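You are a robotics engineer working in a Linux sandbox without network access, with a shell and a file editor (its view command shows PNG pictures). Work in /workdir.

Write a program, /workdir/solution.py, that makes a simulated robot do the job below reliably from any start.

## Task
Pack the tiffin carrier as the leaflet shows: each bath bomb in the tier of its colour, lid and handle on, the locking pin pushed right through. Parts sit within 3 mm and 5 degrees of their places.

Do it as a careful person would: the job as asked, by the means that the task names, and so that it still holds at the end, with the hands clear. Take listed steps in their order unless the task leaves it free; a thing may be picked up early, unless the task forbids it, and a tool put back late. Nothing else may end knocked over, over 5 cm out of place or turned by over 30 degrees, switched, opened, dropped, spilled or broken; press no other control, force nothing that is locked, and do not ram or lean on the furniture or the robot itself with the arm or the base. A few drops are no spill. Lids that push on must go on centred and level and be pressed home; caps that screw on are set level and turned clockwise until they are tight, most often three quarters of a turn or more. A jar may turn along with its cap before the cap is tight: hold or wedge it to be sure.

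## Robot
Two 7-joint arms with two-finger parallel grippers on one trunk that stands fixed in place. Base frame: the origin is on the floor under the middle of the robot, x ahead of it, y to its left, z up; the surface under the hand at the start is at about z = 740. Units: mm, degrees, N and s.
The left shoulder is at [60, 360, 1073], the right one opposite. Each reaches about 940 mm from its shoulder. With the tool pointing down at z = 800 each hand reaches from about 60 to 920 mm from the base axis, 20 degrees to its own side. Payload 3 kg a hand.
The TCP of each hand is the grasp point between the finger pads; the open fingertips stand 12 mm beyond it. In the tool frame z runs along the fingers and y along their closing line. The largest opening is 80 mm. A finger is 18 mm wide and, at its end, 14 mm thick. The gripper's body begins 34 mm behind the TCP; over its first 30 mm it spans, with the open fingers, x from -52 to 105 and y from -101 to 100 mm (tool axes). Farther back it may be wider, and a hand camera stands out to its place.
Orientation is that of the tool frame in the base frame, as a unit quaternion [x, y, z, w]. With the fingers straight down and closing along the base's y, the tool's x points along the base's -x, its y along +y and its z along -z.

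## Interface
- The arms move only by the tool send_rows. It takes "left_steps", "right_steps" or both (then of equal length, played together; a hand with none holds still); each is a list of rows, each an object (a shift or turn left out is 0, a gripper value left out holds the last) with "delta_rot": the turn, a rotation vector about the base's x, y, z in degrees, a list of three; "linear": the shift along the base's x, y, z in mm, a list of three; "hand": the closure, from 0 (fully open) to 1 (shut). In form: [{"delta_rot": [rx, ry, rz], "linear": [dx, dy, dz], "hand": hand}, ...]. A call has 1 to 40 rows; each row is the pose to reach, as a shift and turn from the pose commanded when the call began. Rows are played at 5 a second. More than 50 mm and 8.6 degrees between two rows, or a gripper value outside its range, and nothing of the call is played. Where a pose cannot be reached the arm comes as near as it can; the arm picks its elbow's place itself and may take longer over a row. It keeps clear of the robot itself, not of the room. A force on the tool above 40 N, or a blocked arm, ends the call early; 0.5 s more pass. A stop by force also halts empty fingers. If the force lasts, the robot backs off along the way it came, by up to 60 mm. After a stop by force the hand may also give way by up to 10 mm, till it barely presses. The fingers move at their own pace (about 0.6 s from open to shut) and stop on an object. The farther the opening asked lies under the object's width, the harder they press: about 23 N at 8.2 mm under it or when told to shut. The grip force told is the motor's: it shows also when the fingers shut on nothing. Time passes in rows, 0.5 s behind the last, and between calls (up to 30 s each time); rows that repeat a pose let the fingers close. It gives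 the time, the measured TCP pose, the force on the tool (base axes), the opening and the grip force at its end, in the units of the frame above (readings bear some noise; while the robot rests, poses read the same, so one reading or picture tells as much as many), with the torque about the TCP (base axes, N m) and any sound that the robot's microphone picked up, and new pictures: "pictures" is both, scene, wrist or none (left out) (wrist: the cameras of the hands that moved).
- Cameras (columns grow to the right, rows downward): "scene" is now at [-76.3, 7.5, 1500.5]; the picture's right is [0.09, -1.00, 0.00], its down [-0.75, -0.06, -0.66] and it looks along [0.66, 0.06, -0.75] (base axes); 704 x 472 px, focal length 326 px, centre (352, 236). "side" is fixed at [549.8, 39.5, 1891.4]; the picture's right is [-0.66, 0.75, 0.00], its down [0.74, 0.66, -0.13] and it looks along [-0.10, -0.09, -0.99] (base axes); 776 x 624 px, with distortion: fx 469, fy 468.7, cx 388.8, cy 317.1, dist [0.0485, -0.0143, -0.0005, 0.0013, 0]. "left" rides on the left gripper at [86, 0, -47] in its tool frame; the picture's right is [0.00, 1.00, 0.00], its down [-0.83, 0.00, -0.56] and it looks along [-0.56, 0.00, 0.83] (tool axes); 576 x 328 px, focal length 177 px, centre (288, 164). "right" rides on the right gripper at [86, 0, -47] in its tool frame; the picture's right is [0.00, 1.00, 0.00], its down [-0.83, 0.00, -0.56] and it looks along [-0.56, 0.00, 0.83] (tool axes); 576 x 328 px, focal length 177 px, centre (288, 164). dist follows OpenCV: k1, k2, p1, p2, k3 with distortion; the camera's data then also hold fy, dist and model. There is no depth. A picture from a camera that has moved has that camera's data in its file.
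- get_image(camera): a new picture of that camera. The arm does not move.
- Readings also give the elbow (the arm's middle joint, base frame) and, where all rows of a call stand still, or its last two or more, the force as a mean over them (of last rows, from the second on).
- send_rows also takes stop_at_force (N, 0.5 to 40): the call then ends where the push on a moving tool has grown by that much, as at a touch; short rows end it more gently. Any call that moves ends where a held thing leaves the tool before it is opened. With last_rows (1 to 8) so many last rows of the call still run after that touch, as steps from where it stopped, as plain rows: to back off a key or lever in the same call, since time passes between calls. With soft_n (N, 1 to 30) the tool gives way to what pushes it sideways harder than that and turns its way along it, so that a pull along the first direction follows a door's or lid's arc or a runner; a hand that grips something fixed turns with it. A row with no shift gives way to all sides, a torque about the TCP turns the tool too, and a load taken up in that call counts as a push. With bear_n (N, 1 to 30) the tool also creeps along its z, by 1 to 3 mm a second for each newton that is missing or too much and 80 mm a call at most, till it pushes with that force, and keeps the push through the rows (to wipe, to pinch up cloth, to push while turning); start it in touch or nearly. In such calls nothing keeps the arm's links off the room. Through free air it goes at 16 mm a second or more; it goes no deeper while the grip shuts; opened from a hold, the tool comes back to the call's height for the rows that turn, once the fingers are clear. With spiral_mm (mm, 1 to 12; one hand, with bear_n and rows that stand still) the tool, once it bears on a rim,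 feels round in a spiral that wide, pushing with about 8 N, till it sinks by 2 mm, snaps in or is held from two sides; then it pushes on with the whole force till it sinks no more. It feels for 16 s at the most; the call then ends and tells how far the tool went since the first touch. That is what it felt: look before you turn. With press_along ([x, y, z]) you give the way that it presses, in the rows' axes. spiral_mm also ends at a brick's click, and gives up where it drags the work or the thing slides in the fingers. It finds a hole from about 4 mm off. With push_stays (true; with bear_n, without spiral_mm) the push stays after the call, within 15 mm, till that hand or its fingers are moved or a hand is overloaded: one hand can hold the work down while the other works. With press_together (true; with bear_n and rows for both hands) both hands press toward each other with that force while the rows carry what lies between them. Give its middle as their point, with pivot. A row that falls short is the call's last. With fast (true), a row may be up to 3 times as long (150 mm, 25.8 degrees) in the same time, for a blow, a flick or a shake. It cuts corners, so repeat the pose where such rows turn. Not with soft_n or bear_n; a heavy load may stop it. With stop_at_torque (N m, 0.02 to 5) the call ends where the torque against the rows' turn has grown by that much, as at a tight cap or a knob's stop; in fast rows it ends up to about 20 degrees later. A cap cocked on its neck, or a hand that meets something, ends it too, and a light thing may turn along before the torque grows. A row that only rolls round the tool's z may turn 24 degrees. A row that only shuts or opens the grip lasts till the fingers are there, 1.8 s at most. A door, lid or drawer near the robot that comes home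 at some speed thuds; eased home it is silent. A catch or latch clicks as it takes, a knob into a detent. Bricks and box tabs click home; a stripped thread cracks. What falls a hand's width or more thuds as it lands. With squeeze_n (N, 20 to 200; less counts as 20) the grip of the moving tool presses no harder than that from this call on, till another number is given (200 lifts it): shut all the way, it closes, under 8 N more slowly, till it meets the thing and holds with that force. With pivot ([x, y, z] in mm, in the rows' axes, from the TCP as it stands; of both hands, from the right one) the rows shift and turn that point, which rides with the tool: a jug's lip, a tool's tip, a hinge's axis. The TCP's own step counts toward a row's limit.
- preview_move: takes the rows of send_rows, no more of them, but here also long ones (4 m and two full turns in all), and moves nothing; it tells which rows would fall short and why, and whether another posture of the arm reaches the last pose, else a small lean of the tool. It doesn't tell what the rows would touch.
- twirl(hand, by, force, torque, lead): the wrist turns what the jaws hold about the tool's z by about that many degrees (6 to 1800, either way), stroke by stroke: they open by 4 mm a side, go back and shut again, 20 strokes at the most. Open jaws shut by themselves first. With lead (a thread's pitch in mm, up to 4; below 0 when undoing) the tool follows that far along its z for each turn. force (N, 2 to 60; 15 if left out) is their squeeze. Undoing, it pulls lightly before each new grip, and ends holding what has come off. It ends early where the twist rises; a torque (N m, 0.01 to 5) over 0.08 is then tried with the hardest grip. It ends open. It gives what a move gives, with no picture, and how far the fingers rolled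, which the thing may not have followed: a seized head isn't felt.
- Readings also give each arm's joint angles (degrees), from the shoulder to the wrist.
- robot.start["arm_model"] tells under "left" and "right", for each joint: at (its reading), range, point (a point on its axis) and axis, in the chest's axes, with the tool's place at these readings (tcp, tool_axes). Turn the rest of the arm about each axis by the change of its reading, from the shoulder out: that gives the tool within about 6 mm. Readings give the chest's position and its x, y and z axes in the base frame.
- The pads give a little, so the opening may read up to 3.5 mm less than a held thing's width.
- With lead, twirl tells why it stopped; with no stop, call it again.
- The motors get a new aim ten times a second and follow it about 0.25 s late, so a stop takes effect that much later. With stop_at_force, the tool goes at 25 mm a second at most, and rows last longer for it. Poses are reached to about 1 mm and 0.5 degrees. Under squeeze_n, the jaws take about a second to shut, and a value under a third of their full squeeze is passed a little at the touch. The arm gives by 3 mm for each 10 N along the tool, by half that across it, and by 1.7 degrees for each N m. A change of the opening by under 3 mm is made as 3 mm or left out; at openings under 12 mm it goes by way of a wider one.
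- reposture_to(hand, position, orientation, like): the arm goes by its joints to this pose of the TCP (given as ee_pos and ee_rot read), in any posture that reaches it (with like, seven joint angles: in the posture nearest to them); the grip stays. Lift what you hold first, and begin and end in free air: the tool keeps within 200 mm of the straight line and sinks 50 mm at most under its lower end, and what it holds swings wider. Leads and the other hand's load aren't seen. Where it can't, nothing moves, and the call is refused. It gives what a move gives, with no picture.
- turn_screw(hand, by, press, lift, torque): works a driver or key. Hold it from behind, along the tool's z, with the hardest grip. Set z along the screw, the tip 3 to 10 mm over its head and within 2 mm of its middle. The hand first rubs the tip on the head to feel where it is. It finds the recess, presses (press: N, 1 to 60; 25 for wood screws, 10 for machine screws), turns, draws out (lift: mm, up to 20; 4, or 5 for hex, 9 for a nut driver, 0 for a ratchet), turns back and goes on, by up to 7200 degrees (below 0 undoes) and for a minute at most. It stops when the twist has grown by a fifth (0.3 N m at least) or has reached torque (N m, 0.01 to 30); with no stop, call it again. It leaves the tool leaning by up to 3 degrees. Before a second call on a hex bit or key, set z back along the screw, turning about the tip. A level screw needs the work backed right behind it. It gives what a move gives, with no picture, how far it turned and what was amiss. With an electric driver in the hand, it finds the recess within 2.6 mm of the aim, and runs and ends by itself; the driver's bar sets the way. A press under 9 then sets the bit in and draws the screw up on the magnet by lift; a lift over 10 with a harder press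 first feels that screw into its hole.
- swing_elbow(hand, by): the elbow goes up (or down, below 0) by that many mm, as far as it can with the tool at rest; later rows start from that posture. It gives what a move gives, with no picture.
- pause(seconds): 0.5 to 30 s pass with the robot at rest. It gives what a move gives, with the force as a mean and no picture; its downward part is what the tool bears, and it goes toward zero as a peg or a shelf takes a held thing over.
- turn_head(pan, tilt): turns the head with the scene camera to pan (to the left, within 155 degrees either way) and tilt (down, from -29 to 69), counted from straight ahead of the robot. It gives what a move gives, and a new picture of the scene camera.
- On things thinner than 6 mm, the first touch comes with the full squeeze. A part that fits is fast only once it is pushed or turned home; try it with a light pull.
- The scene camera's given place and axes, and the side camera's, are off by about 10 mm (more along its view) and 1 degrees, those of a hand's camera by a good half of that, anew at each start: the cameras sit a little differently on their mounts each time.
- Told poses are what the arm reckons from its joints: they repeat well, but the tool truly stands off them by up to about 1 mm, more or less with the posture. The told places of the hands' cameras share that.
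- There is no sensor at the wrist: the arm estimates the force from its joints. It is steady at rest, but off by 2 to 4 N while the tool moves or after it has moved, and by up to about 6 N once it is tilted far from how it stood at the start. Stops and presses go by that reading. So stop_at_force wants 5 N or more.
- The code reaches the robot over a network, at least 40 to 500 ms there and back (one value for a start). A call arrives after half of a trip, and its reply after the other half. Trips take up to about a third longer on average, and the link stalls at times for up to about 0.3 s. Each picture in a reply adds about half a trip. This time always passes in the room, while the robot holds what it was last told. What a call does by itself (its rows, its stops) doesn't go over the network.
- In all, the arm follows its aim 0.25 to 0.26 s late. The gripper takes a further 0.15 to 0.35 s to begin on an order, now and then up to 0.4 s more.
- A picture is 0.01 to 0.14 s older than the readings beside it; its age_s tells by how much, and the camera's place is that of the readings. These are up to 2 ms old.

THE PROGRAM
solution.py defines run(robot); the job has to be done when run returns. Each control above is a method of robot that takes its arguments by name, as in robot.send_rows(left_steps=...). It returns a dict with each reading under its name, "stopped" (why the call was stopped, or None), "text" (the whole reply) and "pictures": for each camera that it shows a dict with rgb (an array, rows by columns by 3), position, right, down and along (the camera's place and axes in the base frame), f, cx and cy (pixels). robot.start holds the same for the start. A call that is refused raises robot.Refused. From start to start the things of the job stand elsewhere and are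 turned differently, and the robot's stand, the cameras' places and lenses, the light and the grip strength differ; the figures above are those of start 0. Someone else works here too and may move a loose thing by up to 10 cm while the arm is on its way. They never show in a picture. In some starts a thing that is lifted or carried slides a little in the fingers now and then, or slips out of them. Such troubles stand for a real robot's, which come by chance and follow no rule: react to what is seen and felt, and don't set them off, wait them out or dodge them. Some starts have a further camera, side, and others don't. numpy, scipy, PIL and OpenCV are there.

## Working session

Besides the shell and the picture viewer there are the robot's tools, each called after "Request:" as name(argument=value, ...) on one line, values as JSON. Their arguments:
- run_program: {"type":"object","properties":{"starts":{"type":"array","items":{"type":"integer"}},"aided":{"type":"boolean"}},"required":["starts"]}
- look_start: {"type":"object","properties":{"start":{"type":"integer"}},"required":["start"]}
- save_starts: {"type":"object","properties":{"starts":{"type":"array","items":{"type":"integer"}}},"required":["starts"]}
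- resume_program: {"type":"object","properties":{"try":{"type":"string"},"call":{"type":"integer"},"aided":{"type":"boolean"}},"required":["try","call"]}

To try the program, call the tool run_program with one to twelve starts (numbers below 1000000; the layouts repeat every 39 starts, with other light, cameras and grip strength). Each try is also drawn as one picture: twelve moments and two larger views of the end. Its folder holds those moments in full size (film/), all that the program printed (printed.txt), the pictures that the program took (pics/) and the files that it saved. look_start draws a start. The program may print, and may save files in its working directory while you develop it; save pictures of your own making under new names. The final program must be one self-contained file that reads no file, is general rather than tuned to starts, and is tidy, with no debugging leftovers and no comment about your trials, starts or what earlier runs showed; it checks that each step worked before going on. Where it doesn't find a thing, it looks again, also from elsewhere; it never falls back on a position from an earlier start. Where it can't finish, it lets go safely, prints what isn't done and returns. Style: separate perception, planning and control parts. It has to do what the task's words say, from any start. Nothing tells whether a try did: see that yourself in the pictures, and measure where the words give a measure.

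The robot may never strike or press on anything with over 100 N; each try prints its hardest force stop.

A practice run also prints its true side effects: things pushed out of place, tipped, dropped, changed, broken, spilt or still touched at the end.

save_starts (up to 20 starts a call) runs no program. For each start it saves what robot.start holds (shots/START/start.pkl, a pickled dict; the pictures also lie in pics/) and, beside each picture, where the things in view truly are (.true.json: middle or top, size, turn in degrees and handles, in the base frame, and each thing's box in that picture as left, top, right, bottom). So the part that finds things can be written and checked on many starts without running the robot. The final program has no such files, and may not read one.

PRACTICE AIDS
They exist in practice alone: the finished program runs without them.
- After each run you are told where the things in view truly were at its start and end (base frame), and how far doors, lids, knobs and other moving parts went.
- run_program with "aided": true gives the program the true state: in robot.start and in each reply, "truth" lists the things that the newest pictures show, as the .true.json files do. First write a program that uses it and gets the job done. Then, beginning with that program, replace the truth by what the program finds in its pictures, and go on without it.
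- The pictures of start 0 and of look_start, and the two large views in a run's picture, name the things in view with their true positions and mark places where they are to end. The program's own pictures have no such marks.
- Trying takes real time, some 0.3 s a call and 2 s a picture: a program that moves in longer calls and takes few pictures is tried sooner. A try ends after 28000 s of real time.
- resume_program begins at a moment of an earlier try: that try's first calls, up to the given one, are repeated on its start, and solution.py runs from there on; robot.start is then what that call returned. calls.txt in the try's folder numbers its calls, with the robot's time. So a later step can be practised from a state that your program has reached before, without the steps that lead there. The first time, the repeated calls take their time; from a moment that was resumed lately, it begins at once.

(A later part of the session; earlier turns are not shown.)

```bash
cd /workdir; ls; ls runs | tail -20; wc -l src/*.py; cat src/g_job.py
```

```text
dev
pics
runs
shots
solution.py
src
start0
014_start0
015_start0
016_start0
017_start0
018_start0
019_start0
020_start0
021_start0
022_start0
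023_start0
024_start0
025_start0
026_start3
026_start6
027_start1
027_start2
027_start4
027_start5
027_start6
027_start7
  168 src/a_geometry.py
  187 src/b_models.py
  184 src/c_perception.py
  322 src/c_scene.py
   80 src/d_kinematics.py
  328 src/e_planning.py
  107 src/f_control.py
  325 src/g_job.py
 1701 total


# ======================================================================================
# The job
# ======================================================================================

GUARD = 8.0  # the force at which a move near other things ends
MOVED = 12.0  # a thing that is this far from where it was expected calls for a new plan
TIGHT = 4.0  # the same for a part in or on another
CAUGHT = 4.5  # a guided part that stays this far behind the hand has caught on something
DELIVERIES = 4  # after so many with one grasp, a part is laid down and taken anew
ATTEMPTS = 20  # for each step


class Packer:
    """Works through the steps, and decides each move from what was last seen and felt."""

    def __init__(self, robot):
        self.rig, self.scene = Rig(robot), Scene()
        self.planner, self.steps = Planner(self.rig, self.scene), leaflet_steps(self.scene)
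        self.grasp = None  # by which the part in hand was taken
        self.failed_grasps = []
        self.deliveries = 0  # begun with that grasp
        self.attempts = Counter()
        self.astray = {}  # things that aren't where they were, each with the point around which to seek it

    # ---- Moving about

    def go(self, hand, tool):
        """Takes the hand to a pose. Gives False if there is no free way."""
        legs = self.planner.route(hand, tool)
        if legs:
            try:
                self.rig.travel(hand, legs)
            finally:
                self.check_hold()
        return bool(legs)

    def park(self, hand):
        if self.rig.miss(hand, parking(hand))[0] > 10 and self.go(hand, parking(hand)):
            posture = self.planner.posture(hand, parking(hand))
            if not self.scene.held() and np.abs(posture - self.rig.joints(hand)).max() > 35:
                self.rig.reposture(hand, posture)

    def visit(self, hand, tool):
        """Like go, with the other arm out of the way, and if need be by way of the hand's parking place."""
        self.park(other(hand))
        if self.go(hand, tool):
            return True
        self.park(hand)
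        return self.go(hand, tool)

    def placed(self, thing):
        return thing.placed(self.rig.tools)

    # ---- Looking

    def pictures(self, lookouts):
        """Yields a picture from each lookout that can be reached."""
        for hand, tool in lookouts:
            if self.visit(hand, tool):
                yield self.rig.view(hand)

    def survey(self):
        """Looks over the table with both hands, finds all things and learns how the cameras sit."""
        scene = self.scene
        for hand in HANDS:
            self.park(hand)
        views = list(self.pictures(self.planner.lookouts(None)))
        plain = [part for part in (*scene.tiers, *scene.bombs, scene.lid) if scene.find(views, part, least=0.15)]
        scene.fit(views, plain, (6, 4, 2.5, 2), calibrate=True)
        for thing in scene.things:
            if not scene.find(views, thing) and thing in scene.parts:
                self.astray[thing] = self.placed(thing)[:3, 3] if thing.known else None
        for hand in reversed(HANDS):
            views += self.pictures(self.planner.close_ups(hand))
        scene.fit(views, [part for part in scene.parts if part not in self.astray], (4, 2.5, 1.5), calibrate=True)

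    def seek(self, thing):
        """Looks for a thing from one place after another, till two pictures agree on it or one shows it in a tier."""
        scene, around, views = self.scene, self.astray[thing], []
        for view in self.pictures(self.planner.lookouts(around)):
            views.append(view)
            if (any(scene.find_in_tier(view, thing, tier) for tier in scene.empty_tiers(view) if thing in scene.bombs)
                    or len(views) > 1 and scene.find(views[-6:], thing, around if len(views) < 5 else None)):
                del self.astray[thing]
                return
        raise Trouble(f"the {thing} is nowhere to be seen")

    def lose(self, thing, why="isn't where it was"):
        """Notes that a thing has to be sought on the table."""
        last = self.placed(thing)
        self.astray[thing] = np.r_[last[:2, 3], TABLE]
        if thing.parent is not None:
            thing.parent, thing.pose = None, pose(self.astray[thing]) @ spin(Z, bearing(last[:, 0])) @ thing.stances[0]
        raise Trouble(f"the {thing} {why}")

    def check_hold(self):
        load = self.scene.held()
        if load and not self.rig.holds(load.parent, self.grasp.width):
            self.lose(load, "has left the fingers")

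    def measure(self, views, thing, drag=0):
        """Measures a thing. If it isn't where it was, it is sought close by."""
        scene, lowest = self.scene, thing.lineage[-2]
        share, length = scene.track(views, thing, drag)
        if share >= SEEN or (length < LEAST_OUTLINE and thing.parent is not None):
            return
        if thing.parent in HANDS:
            if not scene.find_in_hand(views, thing) and share < FAINT:
                raise Trouble(f"the {thing} can't be made out in the hand")
        elif not scene.find(views[-1:], lowest, self.placed(lowest)[:3, 3], least=max(SEEN, share + 0.1)) and share < FAINT:
            self.lose(lowest)

    def check_neighbours(self, view):
        """Finds or notes the parts on the table that the picture doesn't show where they were."""
        for part in self.scene.parts:
            if part.known and part.parent is None and part not in self.astray:
                share, length = self.scene.support([view], part, 3)
                if length > 40 and share < SEEN / 2:
                    self.astray[part] = self.placed(part)[:3, 3]

    def check_bomb(self, view, thing):
        """If the thing is a filled tier on the table, makes sure that the bath bomb is still inside."""
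        for bomb in self.scene.bombs:
            if bomb.parent is thing and thing.parent is None and not self.scene.find_in_tier(view, bomb, thing):
                self.lose(bomb, "isn't in its tier")

    # ---- Taking

    def approach(self, step, part, hand, grasp):
        """Brings the open fingers around a part, and corrects their way by sight."""
        rig, expected, views = self.rig, self.placed(part), []
        standoff = backed_off(expected @ grasp.tool)
        rig.grip(hand, grasp.opening)
        if not self.visit(hand, standoff):
            self.failed_grasps.append(grasp)
            raise Trouble(f"there is no free way to the {part}")
        for distance in (30, HUG_DEPTH if grasp.hug else 0):
            views.append(rig.view(hand))
            self.measure(views, part.parent or part)
            if len(views) == 1:
                self.check_neighbours(views[0])
                self.check_bomb(views[0], part.parent or part)
            if offset(part, self.placed(part), expected) > (TIGHT if part.parent else MOVED) or self.due() is not step:
                raise Trouble(f"the {part} has moved")
            if not rig.slide(hand, backed_off(self.placed(part) @ grasp.tool, distance), GUARD):
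                self.failed_grasps.append(grasp)
                rig.slide(hand, standoff)
                raise Trouble(f"the hand met something on its way to the {part}")
        if grasp.hug:
            rig.slide(hand, rig.aims[hand] @ shift(y=grasp.hug), GUARD)
            rig.slide(hand, rig.aims[hand] @ shift(z=HUG_DEPTH), GUARD)

    def pick(self, step):
        rig, choice = self.rig, self.planner.taking(step, self.failed_grasps)
        if choice is None:
            self.lose(step.part.lineage[-2], "can't be taken as it seems to lie")
        part, hand, grasp = choice
        self.approach(step, part, hand, grasp)
        rig.grip(hand, 0)
        if not rig.holds(hand, grasp.width):
            self.failed_grasps.append(grasp)
            rig.grip(hand, grasp.opening)
            rig.slide(hand, backed_off(rig.aims[hand]))
            raise Trouble(f"the fingers missed the {part}")
        on_target = part.parent is self.scene.frame
        shortfall = (inv(rig.tools[hand]) @ self.placed(part) @ grasp.tool)[2, 3]
        self.grasp, self.deliveries, part.parent = grasp, 0, hand
        part.pose = part.gripped = shift(z=shortfall) @ inv(grasp.tool)
        if on_target:
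            self.withdraw(step)
        else:
            rig.slide(hand, shift(z=LIFT) @ rig.aims[hand])
        self.check_hold()
        self.measure([rig.view(hand)], part)

    # ---- Placing

    def compare(self, step, drag=0):
        """Measures the held part and its target in one picture, which it gives."""
        self.check_hold()
        view = self.rig.view(step.part.parent)
        if step.target:
            self.measure([view], step.target, drag)
        if step.target not in self.scene.tiers:  # a bath bomb has no outline against its own tier
            self.measure([view], step.part)
        return view

    def align(self, step, stop):
        """Brings the part, which is still free, to a stop of its way."""
        part, hand, rig = step.part, step.part.parent, self.rig
        for leeway in (1, 1, 1.2, 1.5, 2, 2):
            view = self.compare(step)
            if part is self.scene.pin and step.target:
                self.scene.level_pin(view)
            goal = self.planner.goal(step, stop)
            miss = offset(part, self.placed(part), goal)
            if miss < step.tolerance * leeway:
                return
            rig.aims[hand] = rig.tools[hand]
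            if miss > MOVED or not rig.slide(hand, goal @ inv(part.pose), GUARD):
                break
        raise Trouble(f"the {part} isn't over its place")

    def insert(self, step, way):
        """Takes the held part along its way, till it is on its seat or has slipped from the fingers toward it."""
        part, hand, rig, goal = step.part, step.part.parent, self.rig, partial(self.planner.goal, step)
        self.align(step, way[0])
        for stop in way[1:step.free]:
            rig.slide(hand, goal(stop) @ inv(part.pose), GUARD)
            self.align(step, stop)
        start, tool = goal(way[step.free - 1])[:3, 3], rig.aims[hand]
        strokes = [goal(stop)[:3, 3] - start for stop in way[step.free:]]
        forward = unit(strokes[-1])
        strokes[-1] += step.press * forward
        for stop, stroke, before in zip(way[step.free:], strokes, [0] + strokes):
            rig.slide(hand, pose(stroke) @ tool, GUARD)
            if not rig.holds(hand, self.grasp.width):
                return
            self.compare(step, (stroke - before) * (1, 1, 0))
            if (goal(stop) - self.placed(part))[:3, 3] @ forward > CAUGHT:
                raise Trouble(f"the {part} is caught")

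    def withdraw(self, step):
        """Draws the held part straight back out of its target."""
        hand = step.part.parent
        self.rig.slide(hand, pose(self.planner.way_out(step)) @ self.rig.aims[hand], 2 * GUARD)

    def let_go(self, step, seat):
        part, hand, rig = step.part, step.part.parent, self.rig
        rig.release(hand, self.grasp.release)
        tool = rig.aims[hand]
        if step.target in self.scene.tiers:  # there is so little room that the bomb or the tier may come along
            rig.slide(hand, backed_off(tool, 11))
            if rig.grip(hand, 40) > 44:
                rig.grip(hand, 0)
                raise Trouble(f"the {part} stayed in the fingers")
        part.parent, part.pose = step.target, seat
        rig.slide(hand, backed_off(tool))

    def inspect(self, step, hand):
        """Looks whether a part that was let go sits on its seat; in doubt also from other sides."""
        part, scene, seat, views = step.part, self.scene, step.part.pose, []
        lookouts = self.planner.side_views(hand, self.placed(part))
        for view in itertools.chain([self.rig.view(hand)], self.pictures(lookouts)):
            views.append(view)
            part.pose = seat
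            self.measure(views, step.target)
            seen = scene.find_in_tier(view, part, step.target) if part in scene.bombs else scene.track(views, part)[0] >= FAINT
            if seen and seated(step):
                part.pose = part.pose if part in scene.bombs else seat
                return
        if not seen:
            self.lose(part)

    def deliver(self, step):
        """Takes the held part to its seat, or else to a lay-by on the table; with no step, to any lay-by."""
        part, choice = self.scene.held(), self.planner.putting(step, self.grasp)
        aim, way = choice or self.planner.putting(None, self.grasp) or (None, None)
        hand = part.parent
        if not (way and self.visit(hand, self.planner.goal(aim, way[0]) @ inv(part.pose))):
            raise Trouble(f"there is no way to put the {part} down")
        try:
            self.insert(aim, way)
        except Trouble:
            if self.scene.held():
                self.withdraw(aim)
            raise
        self.let_go(aim, shift(z=-aim.drop) @ way[-1])
        if aim.target:
            self.inspect(aim, hand)
        else:
            self.measure([self.rig.view(hand)], part)

    # ---- The whole

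    def settled(self, step):
        """Whether to leave a step be. A bath bomb that won't come to its tier's middle is left inside as it is."""
        part, target = step[:2]
        return seated(step) or (part in self.scene.bombs and part.parent is target
                                and (target.parent is not None or self.attempts[part] > ATTEMPTS / 2))

    def due(self):
        return next((step for step in self.steps if not self.settled(step)), None)

    def advance(self, step):
        load = self.scene.held()
        sought = [thing for thing in self.astray if not load or thing is step.target]
        if sought:
            self.seek(sought[0])
        elif load:
            self.deliveries += 1
            self.deliver(step if load in (step.part, step.target) and self.deliveries <= DELIVERIES else None)
        else:
            self.pick(step)

    def work(self):
        self.survey()
        while (step := self.due()) and self.attempts[step.part] < ATTEMPTS:
            try:
                self.advance(step)
            except Trouble as trouble:
                print(f"Trying anew: {trouble}.")
            self.attempts[step.part] += 1

    def finish(self):
        """Sets down what is still held, and takes both hands clear."""
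        for _ in range(3):
            with suppress(Trouble):
                if self.scene.held():
                    self.deliver(None)
                for hand in HANDS:
                    self.park(hand)


def run(robot):
    packer = Packer(robot)
    try:
        packer.work()
    except Trouble as trouble:
        print(f"Giving up: {trouble}.")
    packer.finish()
    for step in itertools.filterfalse(seated, packer.steps):
        print(f"Not done: the {step.part} isn't in its place.")
```

```bash
cd /workdir; cat src/a_geometry.py src/b_models.py src/f_control.py
```

```text
"""Packs a tiffin carrier with two arms and their hand cameras.

Sections: geometry, models of the parts, perception, planning, control, and the job itself.
Units are mm, degrees and N. A pose is a 4 x 4 matrix.
"""
import itertools
from collections import Counter, namedtuple
from contextlib import suppress
from functools import cached_property, lru_cache, partial

import cv2
import numpy as np
from numpy.linalg import inv, norm
from scipy.ndimage import median_filter
from scipy.spatial import ConvexHull, KDTree
from scipy.spatial.transform import Rotation

# ======================================================================================
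# Geometry
# ======================================================================================

X, Y, Z = np.eye(3)


def unit(v):
    v = np.asarray(v, float)
    return v / np.maximum(norm(v, axis=-1, keepdims=True), 1e-12)


def pose(position=(0, 0, 0), rotation=np.eye(3)):
    result = np.eye(4)
    result[:3, :3], result[:3, 3] = rotation, position
    return result


def shift(x=0.0, y=0.0, z=0.0):
    return pose((x, y, z))


def spin(axis, degrees=1.0):
    return pose(rotation=Rotation.from_rotvec(np.asarray(axis, float) * degrees, degrees=True).as_matrix())


def carry(frame, points):
    return np.asarray(points, float) @ frame[:3, :3].T + frame[:3, 3]


def difference(target, source):
    """The shift and the rotation vector that lead from one pose to another, as six numbers."""
    turn = Rotation.from_matrix(target[:3, :3] @ source[:3, :3].T).as_rotvec(degrees=True)
    return np.r_[target[:3, 3] - source[:3, 3], turn]


def moved(source, step):
    return pose(source[:3, 3] + step[:3], spin(step[3:])[:3, :3] @ source[:3, :3])


def bearing(direction):
    return np.degrees(np.arctan2(direction[1], direction[0]))


def angle_between(a, b):
    return np.degrees(np.arccos(np.clip(unit(a) @ unit(b), -1, 1)))


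def wrap(degrees, period=360.0):
    return (degrees + period / 2) % period - period / 2


def box(xs, ys, zs):
    return np.array(list(itertools.product(xs, ys, zs)), float)


def rod(start, end, radius, end_radius=None):
    """The corners of a cylinder or a cone's frustum."""
    start, end = np.array(start, float), np.array(end, float)
    along = unit(end - start)
    across = unit(np.cross(along, Y if abs(along[1]) < 0.9 else X))
    sides = 48 if radius > 15 else 20
    angles = np.arange(sides)[:, None] * 2 * np.pi / sides
    ring = (np.cos(angles) * across + np.sin(angles) * np.cross(along, across)) * (1 + 3.3 / sides ** 2)
    return np.vstack([start + ring * radius, end + ring * (radius if end_radius is None else end_radius)])


class Solid:
    """A convex body of one material, from which a convex hollow may be taken away."""

    def __init__(self, material, corners, hollow=None):
        self.material = material
        self.hull = ConvexHull(corners)
        self.corners = self.hull.points
        self.planes = np.unique(self.hull.equations.round(5), axis=0)
        self.hollow = None if hollow is None else Solid(material, hollow)
        self.centre = (self.corners.min(0) + self.corners.max(0)) / 2
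        self.radius = norm(self.corners - self.centre, axis=1).max()

    def at(self, frame):
        return Solid(self.material, carry(frame, self.corners), self.hollow and carry(frame, self.hollow.corners))

    @cached_property
    def edges(self):
        """The edges in short pieces: each piece's two ends and the normals of its two faces."""
        hull, found = self.hull, []
        for face, neighbours in enumerate(hull.neighbors):
            for k, other in enumerate(neighbours):
                first, second = hull.equations[face, :3], hull.equations[other, :3]
                if other > face and first @ second < 0.9999:
                    start, end = self.corners[np.delete(hull.simplices[face], k)]
                    stops = np.linspace(start, end, int(norm(end - start) / 15) + 2)
                    found += [[a, b, first, second] for a, b in zip(stops, stops[1:])]
        return np.array(found).transpose(1, 0, 2)

    @cached_property
    def skin(self):
        """Points spread over the convex surface, and the normals there."""
        spacing = 3.0 if self.radius < 120 else 8.0
        points, normals = [], []
        for triangle, plane in zip(self.corners[self.hull.simplices], self.hull.equations):
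            n = int(norm(triangle - np.roll(triangle, 1, 0), axis=1).max() / spacing) + 1
            i, j = np.triu_indices(n + 1)
            points.append(np.column_stack([i, j - i, n - j]) @ triangle / n)
            normals.append(np.tile(plane[:3], (len(i), 1)))
        points, normals = np.vstack(points), np.vstack(normals)
        _, first = np.unique(np.round(points / spacing), axis=0, return_index=True)
        return points[first], normals[first]

    @cached_property
    def surface(self):
        """Points spread over the real surface, the hollow's included."""
        points = np.vstack([self.skin[0], self.corners] + ([self.hollow.skin[0]] if self.hollow else []))
        return points[self.distance(points) < 0.05]

    def distance(self, points):
        """Signed distance to the surface; off the corners it is somewhat too small."""
        outer = (points @ self.planes[:, :3].T + self.planes[:, 3]).max(-1)
        return outer if self.hollow is None else np.maximum(outer, -self.hollow.distance(points))

    def span(self, eye, rays):
        slope = rays @ self.planes[:, :3].T
        reach = -(self.planes[:, :3] @ eye + self.planes[:, 3]) / np.where(slope == 0, 1e-12, slope)
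        return np.where(slope < 0, reach, -np.inf).max(1), np.where(slope < 0, np.inf, reach).min(1)

    def first_hit(self, eye, rays):
        """How far each unit ray from the eye runs before it meets the solid."""
        result = np.full(len(rays), np.inf)
        to_centre = self.centre - eye
        near = np.flatnonzero(to_centre @ to_centre - (rays @ to_centre) ** 2 < self.radius ** 2)
        if len(near):
            enter, leave = self.span(eye, rays[near])
            if self.hollow:
                hollow_enter, hollow_leave = self.hollow.span(eye, rays[near])
                enter = np.where((hollow_enter <= enter) & (enter < hollow_leave), hollow_leave, enter)
            result[near] = np.where((enter < leave) & (enter > 0), enter, np.inf)
        return result

    def outline(self, eye, focal):
        """Points on the contour as the eye sees it, about three pixels apart, with tangents and outward normals."""
        start, end, first, second = self.edges
        sight = eye - start
        seen = ((sight * first).sum(1) > 0) != ((sight * second).sum(1) > 0)
        start, along, outward, sight = start[seen], (end - start)[seen], unit(first + second)[seen], sight[seen]
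        pixels = norm(np.cross(along, unit(sight)), axis=1) * focal / norm(sight + along / -2, axis=1)
        counts = np.diff(np.round(np.cumsum(np.r_[0, np.minimum(pixels / 3, 60)]))).astype(int)
        edge = np.repeat(np.arange(len(counts)), counts)
        fraction = (np.arange(len(edge)) - (np.cumsum(counts) - counts)[edge] + 0.5) / counts[edge]
        return start[edge] + along[edge] * fraction[:, None], unit(along[edge]), outward[edge]



# ======================================================================================
# Models of the parts and of the hands
# ======================================================================================

TABLE = 740.0
COLOURS = ("green", "yellow", "pink", "blue")  # the leaflet's order, from the bottom up
HANDS = ("left", "right")
DOWN = spin(Y, 180)  # the tool, pointing straight down
FINGER_REACH = 12.0  # of the fingertips beyond the TCP
CAMERA = shift(86, 0, -47) @ spin(Y, -34)  # on the tool; it looks along its z

# Heights above each part's own underside.
TIER_FLOOR, TIER_RIM, TIER_FOOT, LUG_BOTTOM = 7.0, 38.0, 4.0, 22.5
FRAME_RIM, HANDLE_SEAT, UPRIGHT_HOLE, UPRIGHT_TOP = 9.8, 164.5, 176.2, 187.7
GRIP_AXIS, BOMB_TOP, REST_BOARD = 67.3, 22.0, 8.0
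# The handle's half length, and the pin, whose origin is where its head meets its shaft.
SOCKET_FACE, SHAFT, TIP_RADIUS = 53.0, 119.3, 1.1

ROUND, TWOFOLD = [spin(Z, yaw) for yaw in range(0, 360, 20)], [spin(Z, 0), spin(Z, 180)]

Grasp = namedtuple("Grasp", "tool width opening release cost hug", defaults=(0,))
Grasp.__doc__ = """The tool's pose on a part, the part's width there, the opening before, the widening after, a handicap,
and a step along the closing line by which one finger hugs the part for the last stretch of its way."""
HUG_DEPTH = 14.0  # that stretch
BOMB_GRIP, TIER_ROOM = 16.0, 9.5  # how far down a bath bomb the fingers reach: in the open, and inside a tier


class Thing:
    """A rigid thing. Its pose is told in its parent: the base frame (None), a hand (its name) or another thing."""

    def __init__(self, name, solids, stances=(np.eye(4),), perches=(), twins=(np.eye(4),), grasps=(), tight_grasps=()):
        self.name, self.solids = name, solids
        self.grasps, self.tight_grasps = grasps, tight_grasps or grasps  # on the table, and in or on another part
        self.stances, self.perches = stances, perches  # its poses over a point of the table: on it, and on the rest
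        self.twins = twins  # turns that leave it looking the same
        self.pose = self.parent = None
        self.gripped = np.eye(4)  # its pose in the hand when it was taken, or after it last slid

    def __repr__(self):
        return self.name

    @property
    def lineage(self):
        """The thing itself, what it rests on or hangs in, and so on outward."""
        return [self] + (self.parent.lineage if isinstance(self.parent, Thing) else [self.parent])

    @property
    def known(self):
        return all(thing.pose is not None for thing in self.lineage[:-1])

    @property
    def holder(self):
        return self.lineage[-1]

    def parent_pose(self, tools):
        if isinstance(self.parent, Thing):
            return self.parent.placed(tools)
        return np.eye(4) if self.parent is None else tools[self.parent]

    def placed(self, tools):
        """Its pose in the base frame, with the hands at the given poses."""
        return self.parent_pose(tools) @ self.pose

    @cached_property
    def corners(self):
        return np.vstack([solid.corners for solid in self.solids])

    @cached_property
    def cloud(self):
        return np.vstack([solid.surface for solid in self.solids])


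def mirrored(material, corners, axes="x"):
    """The solid and its mirror images across the named axes."""
    signs = [(1, -1) if axis in axes else (1,) for axis in "xyz"]
    return [Solid(material, corners * sign) for sign in itertools.product(*signs)]


def disc(bottom, top, radius, top_radius=None):
    return rod(Z * bottom, Z * top, radius, top_radius)


def from_above(point, yaw=0, tilt=0):
    """The tool at a point, turned about the vertical, and tilted about its closing line toward its camera."""
    return pose(point) @ spin(Z, yaw) @ spin(Y, -tilt) @ DOWN


def make_bomb(colour):
    grasps = [Grasp(from_above(Z * (BOMB_TOP - BOMB_GRIP), yaw, tilt) @ shift(z=-FINGER_REACH), 47.5, 62, 3.1, abs(tilt))
              for yaw in range(0, 360, 20) for tilt in (0, -20, 20)]
    # Inside a tier the fingers have room only across the tier's middle. The bomb's x points away from there.
    tight = [Grasp(from_above((-aside, 0, BOMB_TOP - TIER_ROOM + 1 + FINGER_REACH), yaw), 47.5, 51.4, 3.1, 0)
             for aside in (0, 2, 4, 6, 8, 10, 12, 14.5) for yaw in (0, 180)]
    solids = [Solid(colour, disc(0, 20.5, 24.6, 23.3))]
    return Thing(f"{colour} bath bomb", solids, twins=ROUND, grasps=grasps, tight_grasps=tight)


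def make_tier(colour):
    cup = Solid(colour, disc(TIER_FOOT, TIER_RIM, 44), hollow=disc(TIER_FLOOR, 60, 40.8))
    lug = np.vstack([box((42.6, 54), (7.8, 11.1), (LUG_BOTTOM + 4, 34)), box((42.6, 54), (10.7, 11.1), (LUG_BOTTOM,))])
    # The wall is pinched between the lugs. The inner finger hugs it to get past the bath bomb.
    wall = (0, 42.0, TIER_RIM - 6 - HUG_DEPTH + FINGER_REACH)
    grasps = [Grasp(spin(Z, side + aside) @ from_above(wall, yaw), 3.5, 13, 4.5, abs(aside), hug)
              for side in (0, 180) for aside in (0, -25, 25, -50, 50) for yaw, hug in ((0, 5.8), (180, -5.8))]
    solids = [cup, Solid(colour, disc(0, TIER_FOOT, 39.5)), *mirrored("brass", lug, "xy")]
    return Thing(f"{colour} tier", solids, twins=TWOFOLD, grasps=grasps)


def make_frame():
    base = Solid("brass", disc(0, FRAME_RIM, 44), hollow=disc(4, 20, 40.8))
    upright = np.vstack([box((45.8, 49.2), (-6.6, 6.6), (0, 182)), box((46, 49), (-3.8, 3.8), (UPRIGHT_TOP,))])
    return Thing("frame", [base, *mirrored("brass", upright)], twins=TWOFOLD)


def make_lid():
    dome = Solid("white", np.vstack([disc(TIER_FOOT, 6.7, 44), disc(6.7, 14, 30, 12)]))
    solids = [dome, Solid("white", disc(0, TIER_FOOT, 39.5)), Solid("brass", disc(14, 28, 10))]
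    grasps = [Grasp(from_above(Z * (27.5 + abs(tilt) / 10), yaw, tilt), 19, 36, 10, abs(tilt) / 4)
              for yaw in range(0, 360, 20) for tilt in (0, -20, 20)]
    return Thing("lid", solids, twins=ROUND, grasps=grasps)


def make_handle():
    solids = [Solid("grip", rod((-27.5, 0, GRIP_AXIS), (27.5, 0, GRIP_AXIS), 7.7))]
    solids += mirrored("brass", box((42, SOCKET_FACE), (-10.4, 10.4), (0, 27.1)))
    bend = [(32 + 15.5 * np.cos(a), 0, GRIP_AXIS - 15.5 * (1 - np.sin(a))) for a in np.radians([0, 30, 60, 90])]
    bow = [(47.5, 0, 27.1), *bend, (26.5, 0, GRIP_AXIS)]
    for start, end in zip(bow, bow[1:]):
        solids += mirrored("brass", rod(start, end, 2.8))
    grasps = [Grasp(from_above(Z * (GRIP_AXIS - 3), yaw, tilt), 14.5, 36, 12, abs(tilt) / 20)
              for yaw in (0, 180) for tilt in (0, -15, 15, -30, 30)]
    # A handle that lies on its side is taken slantwise by a socket, so that the same grip can set it upright.
    grasps += [Grasp(from_above((end * 47.5, side * 7, 19), 90 * facing, -side * facing * tilt), 10.5, 24, 8, 4)
               for end, side, facing in itertools.product((1, -1), repeat=3) for tilt in (30, 40, 50, 60, 70, 90)]
    stances = [np.eye(4), shift(z=10.4) @ spin(X, 92.5)]
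    return Thing("handle", solids, stances, [shift(z=REST_BOARD)], TWOFOLD, grasps)


def make_pin():
    solids = [Solid("red", rod(X * -19.5, X * 0, 6.9)), Solid("steel", rod(X * 0, X * (SHAFT - 5), 2.3)),
              Solid("steel", rod(X * (SHAFT - 5), X * SHAFT, 2.3, TIP_RADIUS))]
    # The hand leans back, clear of the handle and so far that its camera sees the tip, with its fingers
    # behind the head's face.
    grasps = []
    for lift, tilt, extra in itertools.product((0, 3, 9.8), (40, 45, 50, 55, 60), (0, 3)):
        back = extra + 1 + FINGER_REACH * np.sin(np.radians(tilt)) + 9 * np.cos(np.radians(tilt))
        if back < 21:
            handicap = lift / 4 + abs(40 - tilt) / 10 + extra
            grasps.append(Grasp(from_above((-back, 0, lift), 180, -tilt), 13.5, 26, 10, handicap))
    # Where its head is boxed in, it is first shifted by its shaft.
    grasps += [Grasp(from_above((x, 0, 7.3 + x * 0.04), yaw), 4.3, 16, 9, 3 + x / 25) for x in (20, 45, 70) for yaw in (0, 180)]
    rolls = [spin(X, roll) for roll in (0, -15, 15, -30, 30, -45, 45)]
    return Thing("locking pin", solids, [shift(z=6.6) @ spin(Y, 2.2)], [shift(z=22.1)], rolls, grasps)


def make_rest():
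    blocks = [box((x - 4, x + 4), (-33, -13), (REST_BOARD, 24)) for x in (-30, 45)]
    board = box((-65, 65), (-37.5, 37.5), (0, REST_BOARD))
    return Thing("handle rest", [Solid("wood", corners) for corners in (board, *blocks)])


def make_leaflet():
    sheet = np.vstack([box((-210, 210), (0, 4), (0,)), box((-210, 210), (152, 156), (266,))])
    return Thing("leaflet", [Solid("paper", sheet)])


@lru_cache(None)
def fingers(opening):
    tip = box((-9, 9), (0, 13.2), (-7, FINGER_REACH))
    root = np.vstack([box((-9, 9), (0, 14), (-7,)), box((-10.5, 10.5), (0, 26.5), (-36, -20))])
    return [solid for corners in (tip, root) for solid in mirrored("hand", corners + Y * opening / 2, "y")]


PALM = [Solid("hand", corners) for corners in (
    np.vstack([box((-18, 18), (-103, 103), (-34,)), box((-31, 31), (-103, 103), (-100, -92))]),  # body
    box((-52, -20), (-16, 16), (-85, -45)),  # connector
    np.vstack([box((74, 93), (-14, 14), (-48,)), box((74, 108), (-14, 14), (-83, -66))]),  # camera
    np.vstack([box((25,), (-10, 10), (-108, -85)), box((85,), (-10, 10), (-85, -62))]),  # its stalk
    np.vstack([disc(-160, -100, 45), box((-30, 30), (-97, 60), (-150, -112))]),  # flange
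    disc(-295, -160, 46))]  # wrist


def hand_solids(opening):
    return fingers(round(opening)) + PALM


# ======================================================================================
# Control
# ======================================================================================

class Trouble(Exception):
    """A step didn't go as planned."""


class Rig:
    """The robot's arms, grippers and hand cameras."""

    def __init__(self, robot):
        self.robot, self.reading, self.arm_model = robot, robot.start, robot.start["arm_model"]
        self.aims = self.tools  # the commanded poses, from which rows are counted
        self.eyes = {hand: Eye() for hand in HANDS}

    @property
    def tools(self):
        return {hand: pose(self.reading[f"{hand}_ee_pos"], Rotation.from_quat(self.reading[f"{hand}_ee_rot"]).as_matrix())
                for hand in HANDS}

    @property
    def openings(self):
        return {hand: self.reading[f"{hand}_grip_width"] for hand in HANDS}

    def joints(self, hand):
        return np.array(self.reading[f"{hand}_joint angles"])

    def miss(self, hand, target):
        """How far the tool is from a pose, in mm and in degrees."""
        return norm(difference(target, self.tools[hand]).reshape(2, 3), axis=1)

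    def holds(self, hand, width):
        """Whether the fingers press on something of about that width."""
        return self.reading[f"{hand}_grasp_force"] > 3 and abs(self.openings[hand] - width) < max(2.5, 0.4 * width)

    def send(self, hand, rows, **options):
        try:
            self.reading = self.robot.send_rows(**{f"{hand}_steps": rows}, **options)
        except self.robot.Refused as refusal:
            raise Trouble(f"a move was refused: {refusal}") from refusal

    def view(self, hand):
        picture = self.robot.get_image(camera=hand)["pictures"][hand]
        return View(picture, self.eyes[hand], hand, self.tools, self.openings)

    def follow(self, hand, poses, **options):
        """Plays the poses. Gives False if the move was stopped."""
        poses = leg(self.aims[hand], poses[0]) + poses[1:]
        for first in range(0, len(poses), 20):
            chunk = poses[first:first + 20]
            steps = [difference(target, self.aims[hand]) for target in chunk + chunk[-1:]]
            rows = [{"linear": step[:3].tolist(), "delta_rot": step[3:].tolist()} for step in steps]
            self.send(hand, rows, **options)
            if self.reading["stopped"]:
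                self.aims[hand] = self.tools[hand]
                return False
            self.aims[hand] = chunk[-1]
        return True

    def slide(self, hand, target, guard=None):
        """Goes straight to a pose; with a guard slowly, and no farther than to a touch of that force."""
        options = {} if guard is None else {"stop_at_force": guard}
        step = 20 if guard is None else max(5, self.miss(hand, target)[0] / 19)
        return self.follow(hand, leg(self.aims[hand], target, step), **options)

    def trim(self, hand, target, tolerance=(0.8, 0.5)):
        """In free air, takes out what is left between the tool and a pose close by."""
        for _ in range(3):
            if (self.miss(hand, target) <= tolerance).all():
                break
            self.aims[hand] = self.tools[hand]
            self.slide(hand, target)

    def travel(self, hand, legs):
        for poses in legs:
            if not self.follow(hand, poses):
                raise Trouble(f"the {hand} arm was stopped on its way: {self.reading['stopped']}")
            if (self.miss(hand, poses[-1]) > (8, 3)).any():
                raise Trouble(f"the {hand} arm fell short")
        self.trim(hand, legs[-1][-1])

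    def grip(self, hand, opening):
        """Drives the fingers to an opening, or against what is between them. Gives the opening reached."""
        self.send(hand, [{"hand": 1 - opening / 80}] * 7)
        return self.openings[hand]

    def release(self, hand, widening):
        """Opens the fingers by so much. If they stall, they are shut and opened anew."""
        width = self.openings[hand]
        for extra in (0, 0, 0.5, 1, 4):
            if self.grip(hand, width + widening + extra) > width + 0.65 * widening:
                return
            self.grip(hand, 0)
        raise Trouble(f"the {hand} hand doesn't open")

    def reposture(self, hand, joints):
        """Brings the arm into the posture nearest to these joint angles, and the tool back to where it is."""
        tool = self.tools[hand]
        try:
            self.reading = self.robot.reposture_to(hand=hand, position=tool[:3, 3].tolist(), like=joints.tolist(),
                                                   orientation=Rotation.from_matrix(tool[:3, :3]).as_quat().tolist())
        except self.robot.Refused:
            return
        self.aims[hand] = self.tools[hand]
```

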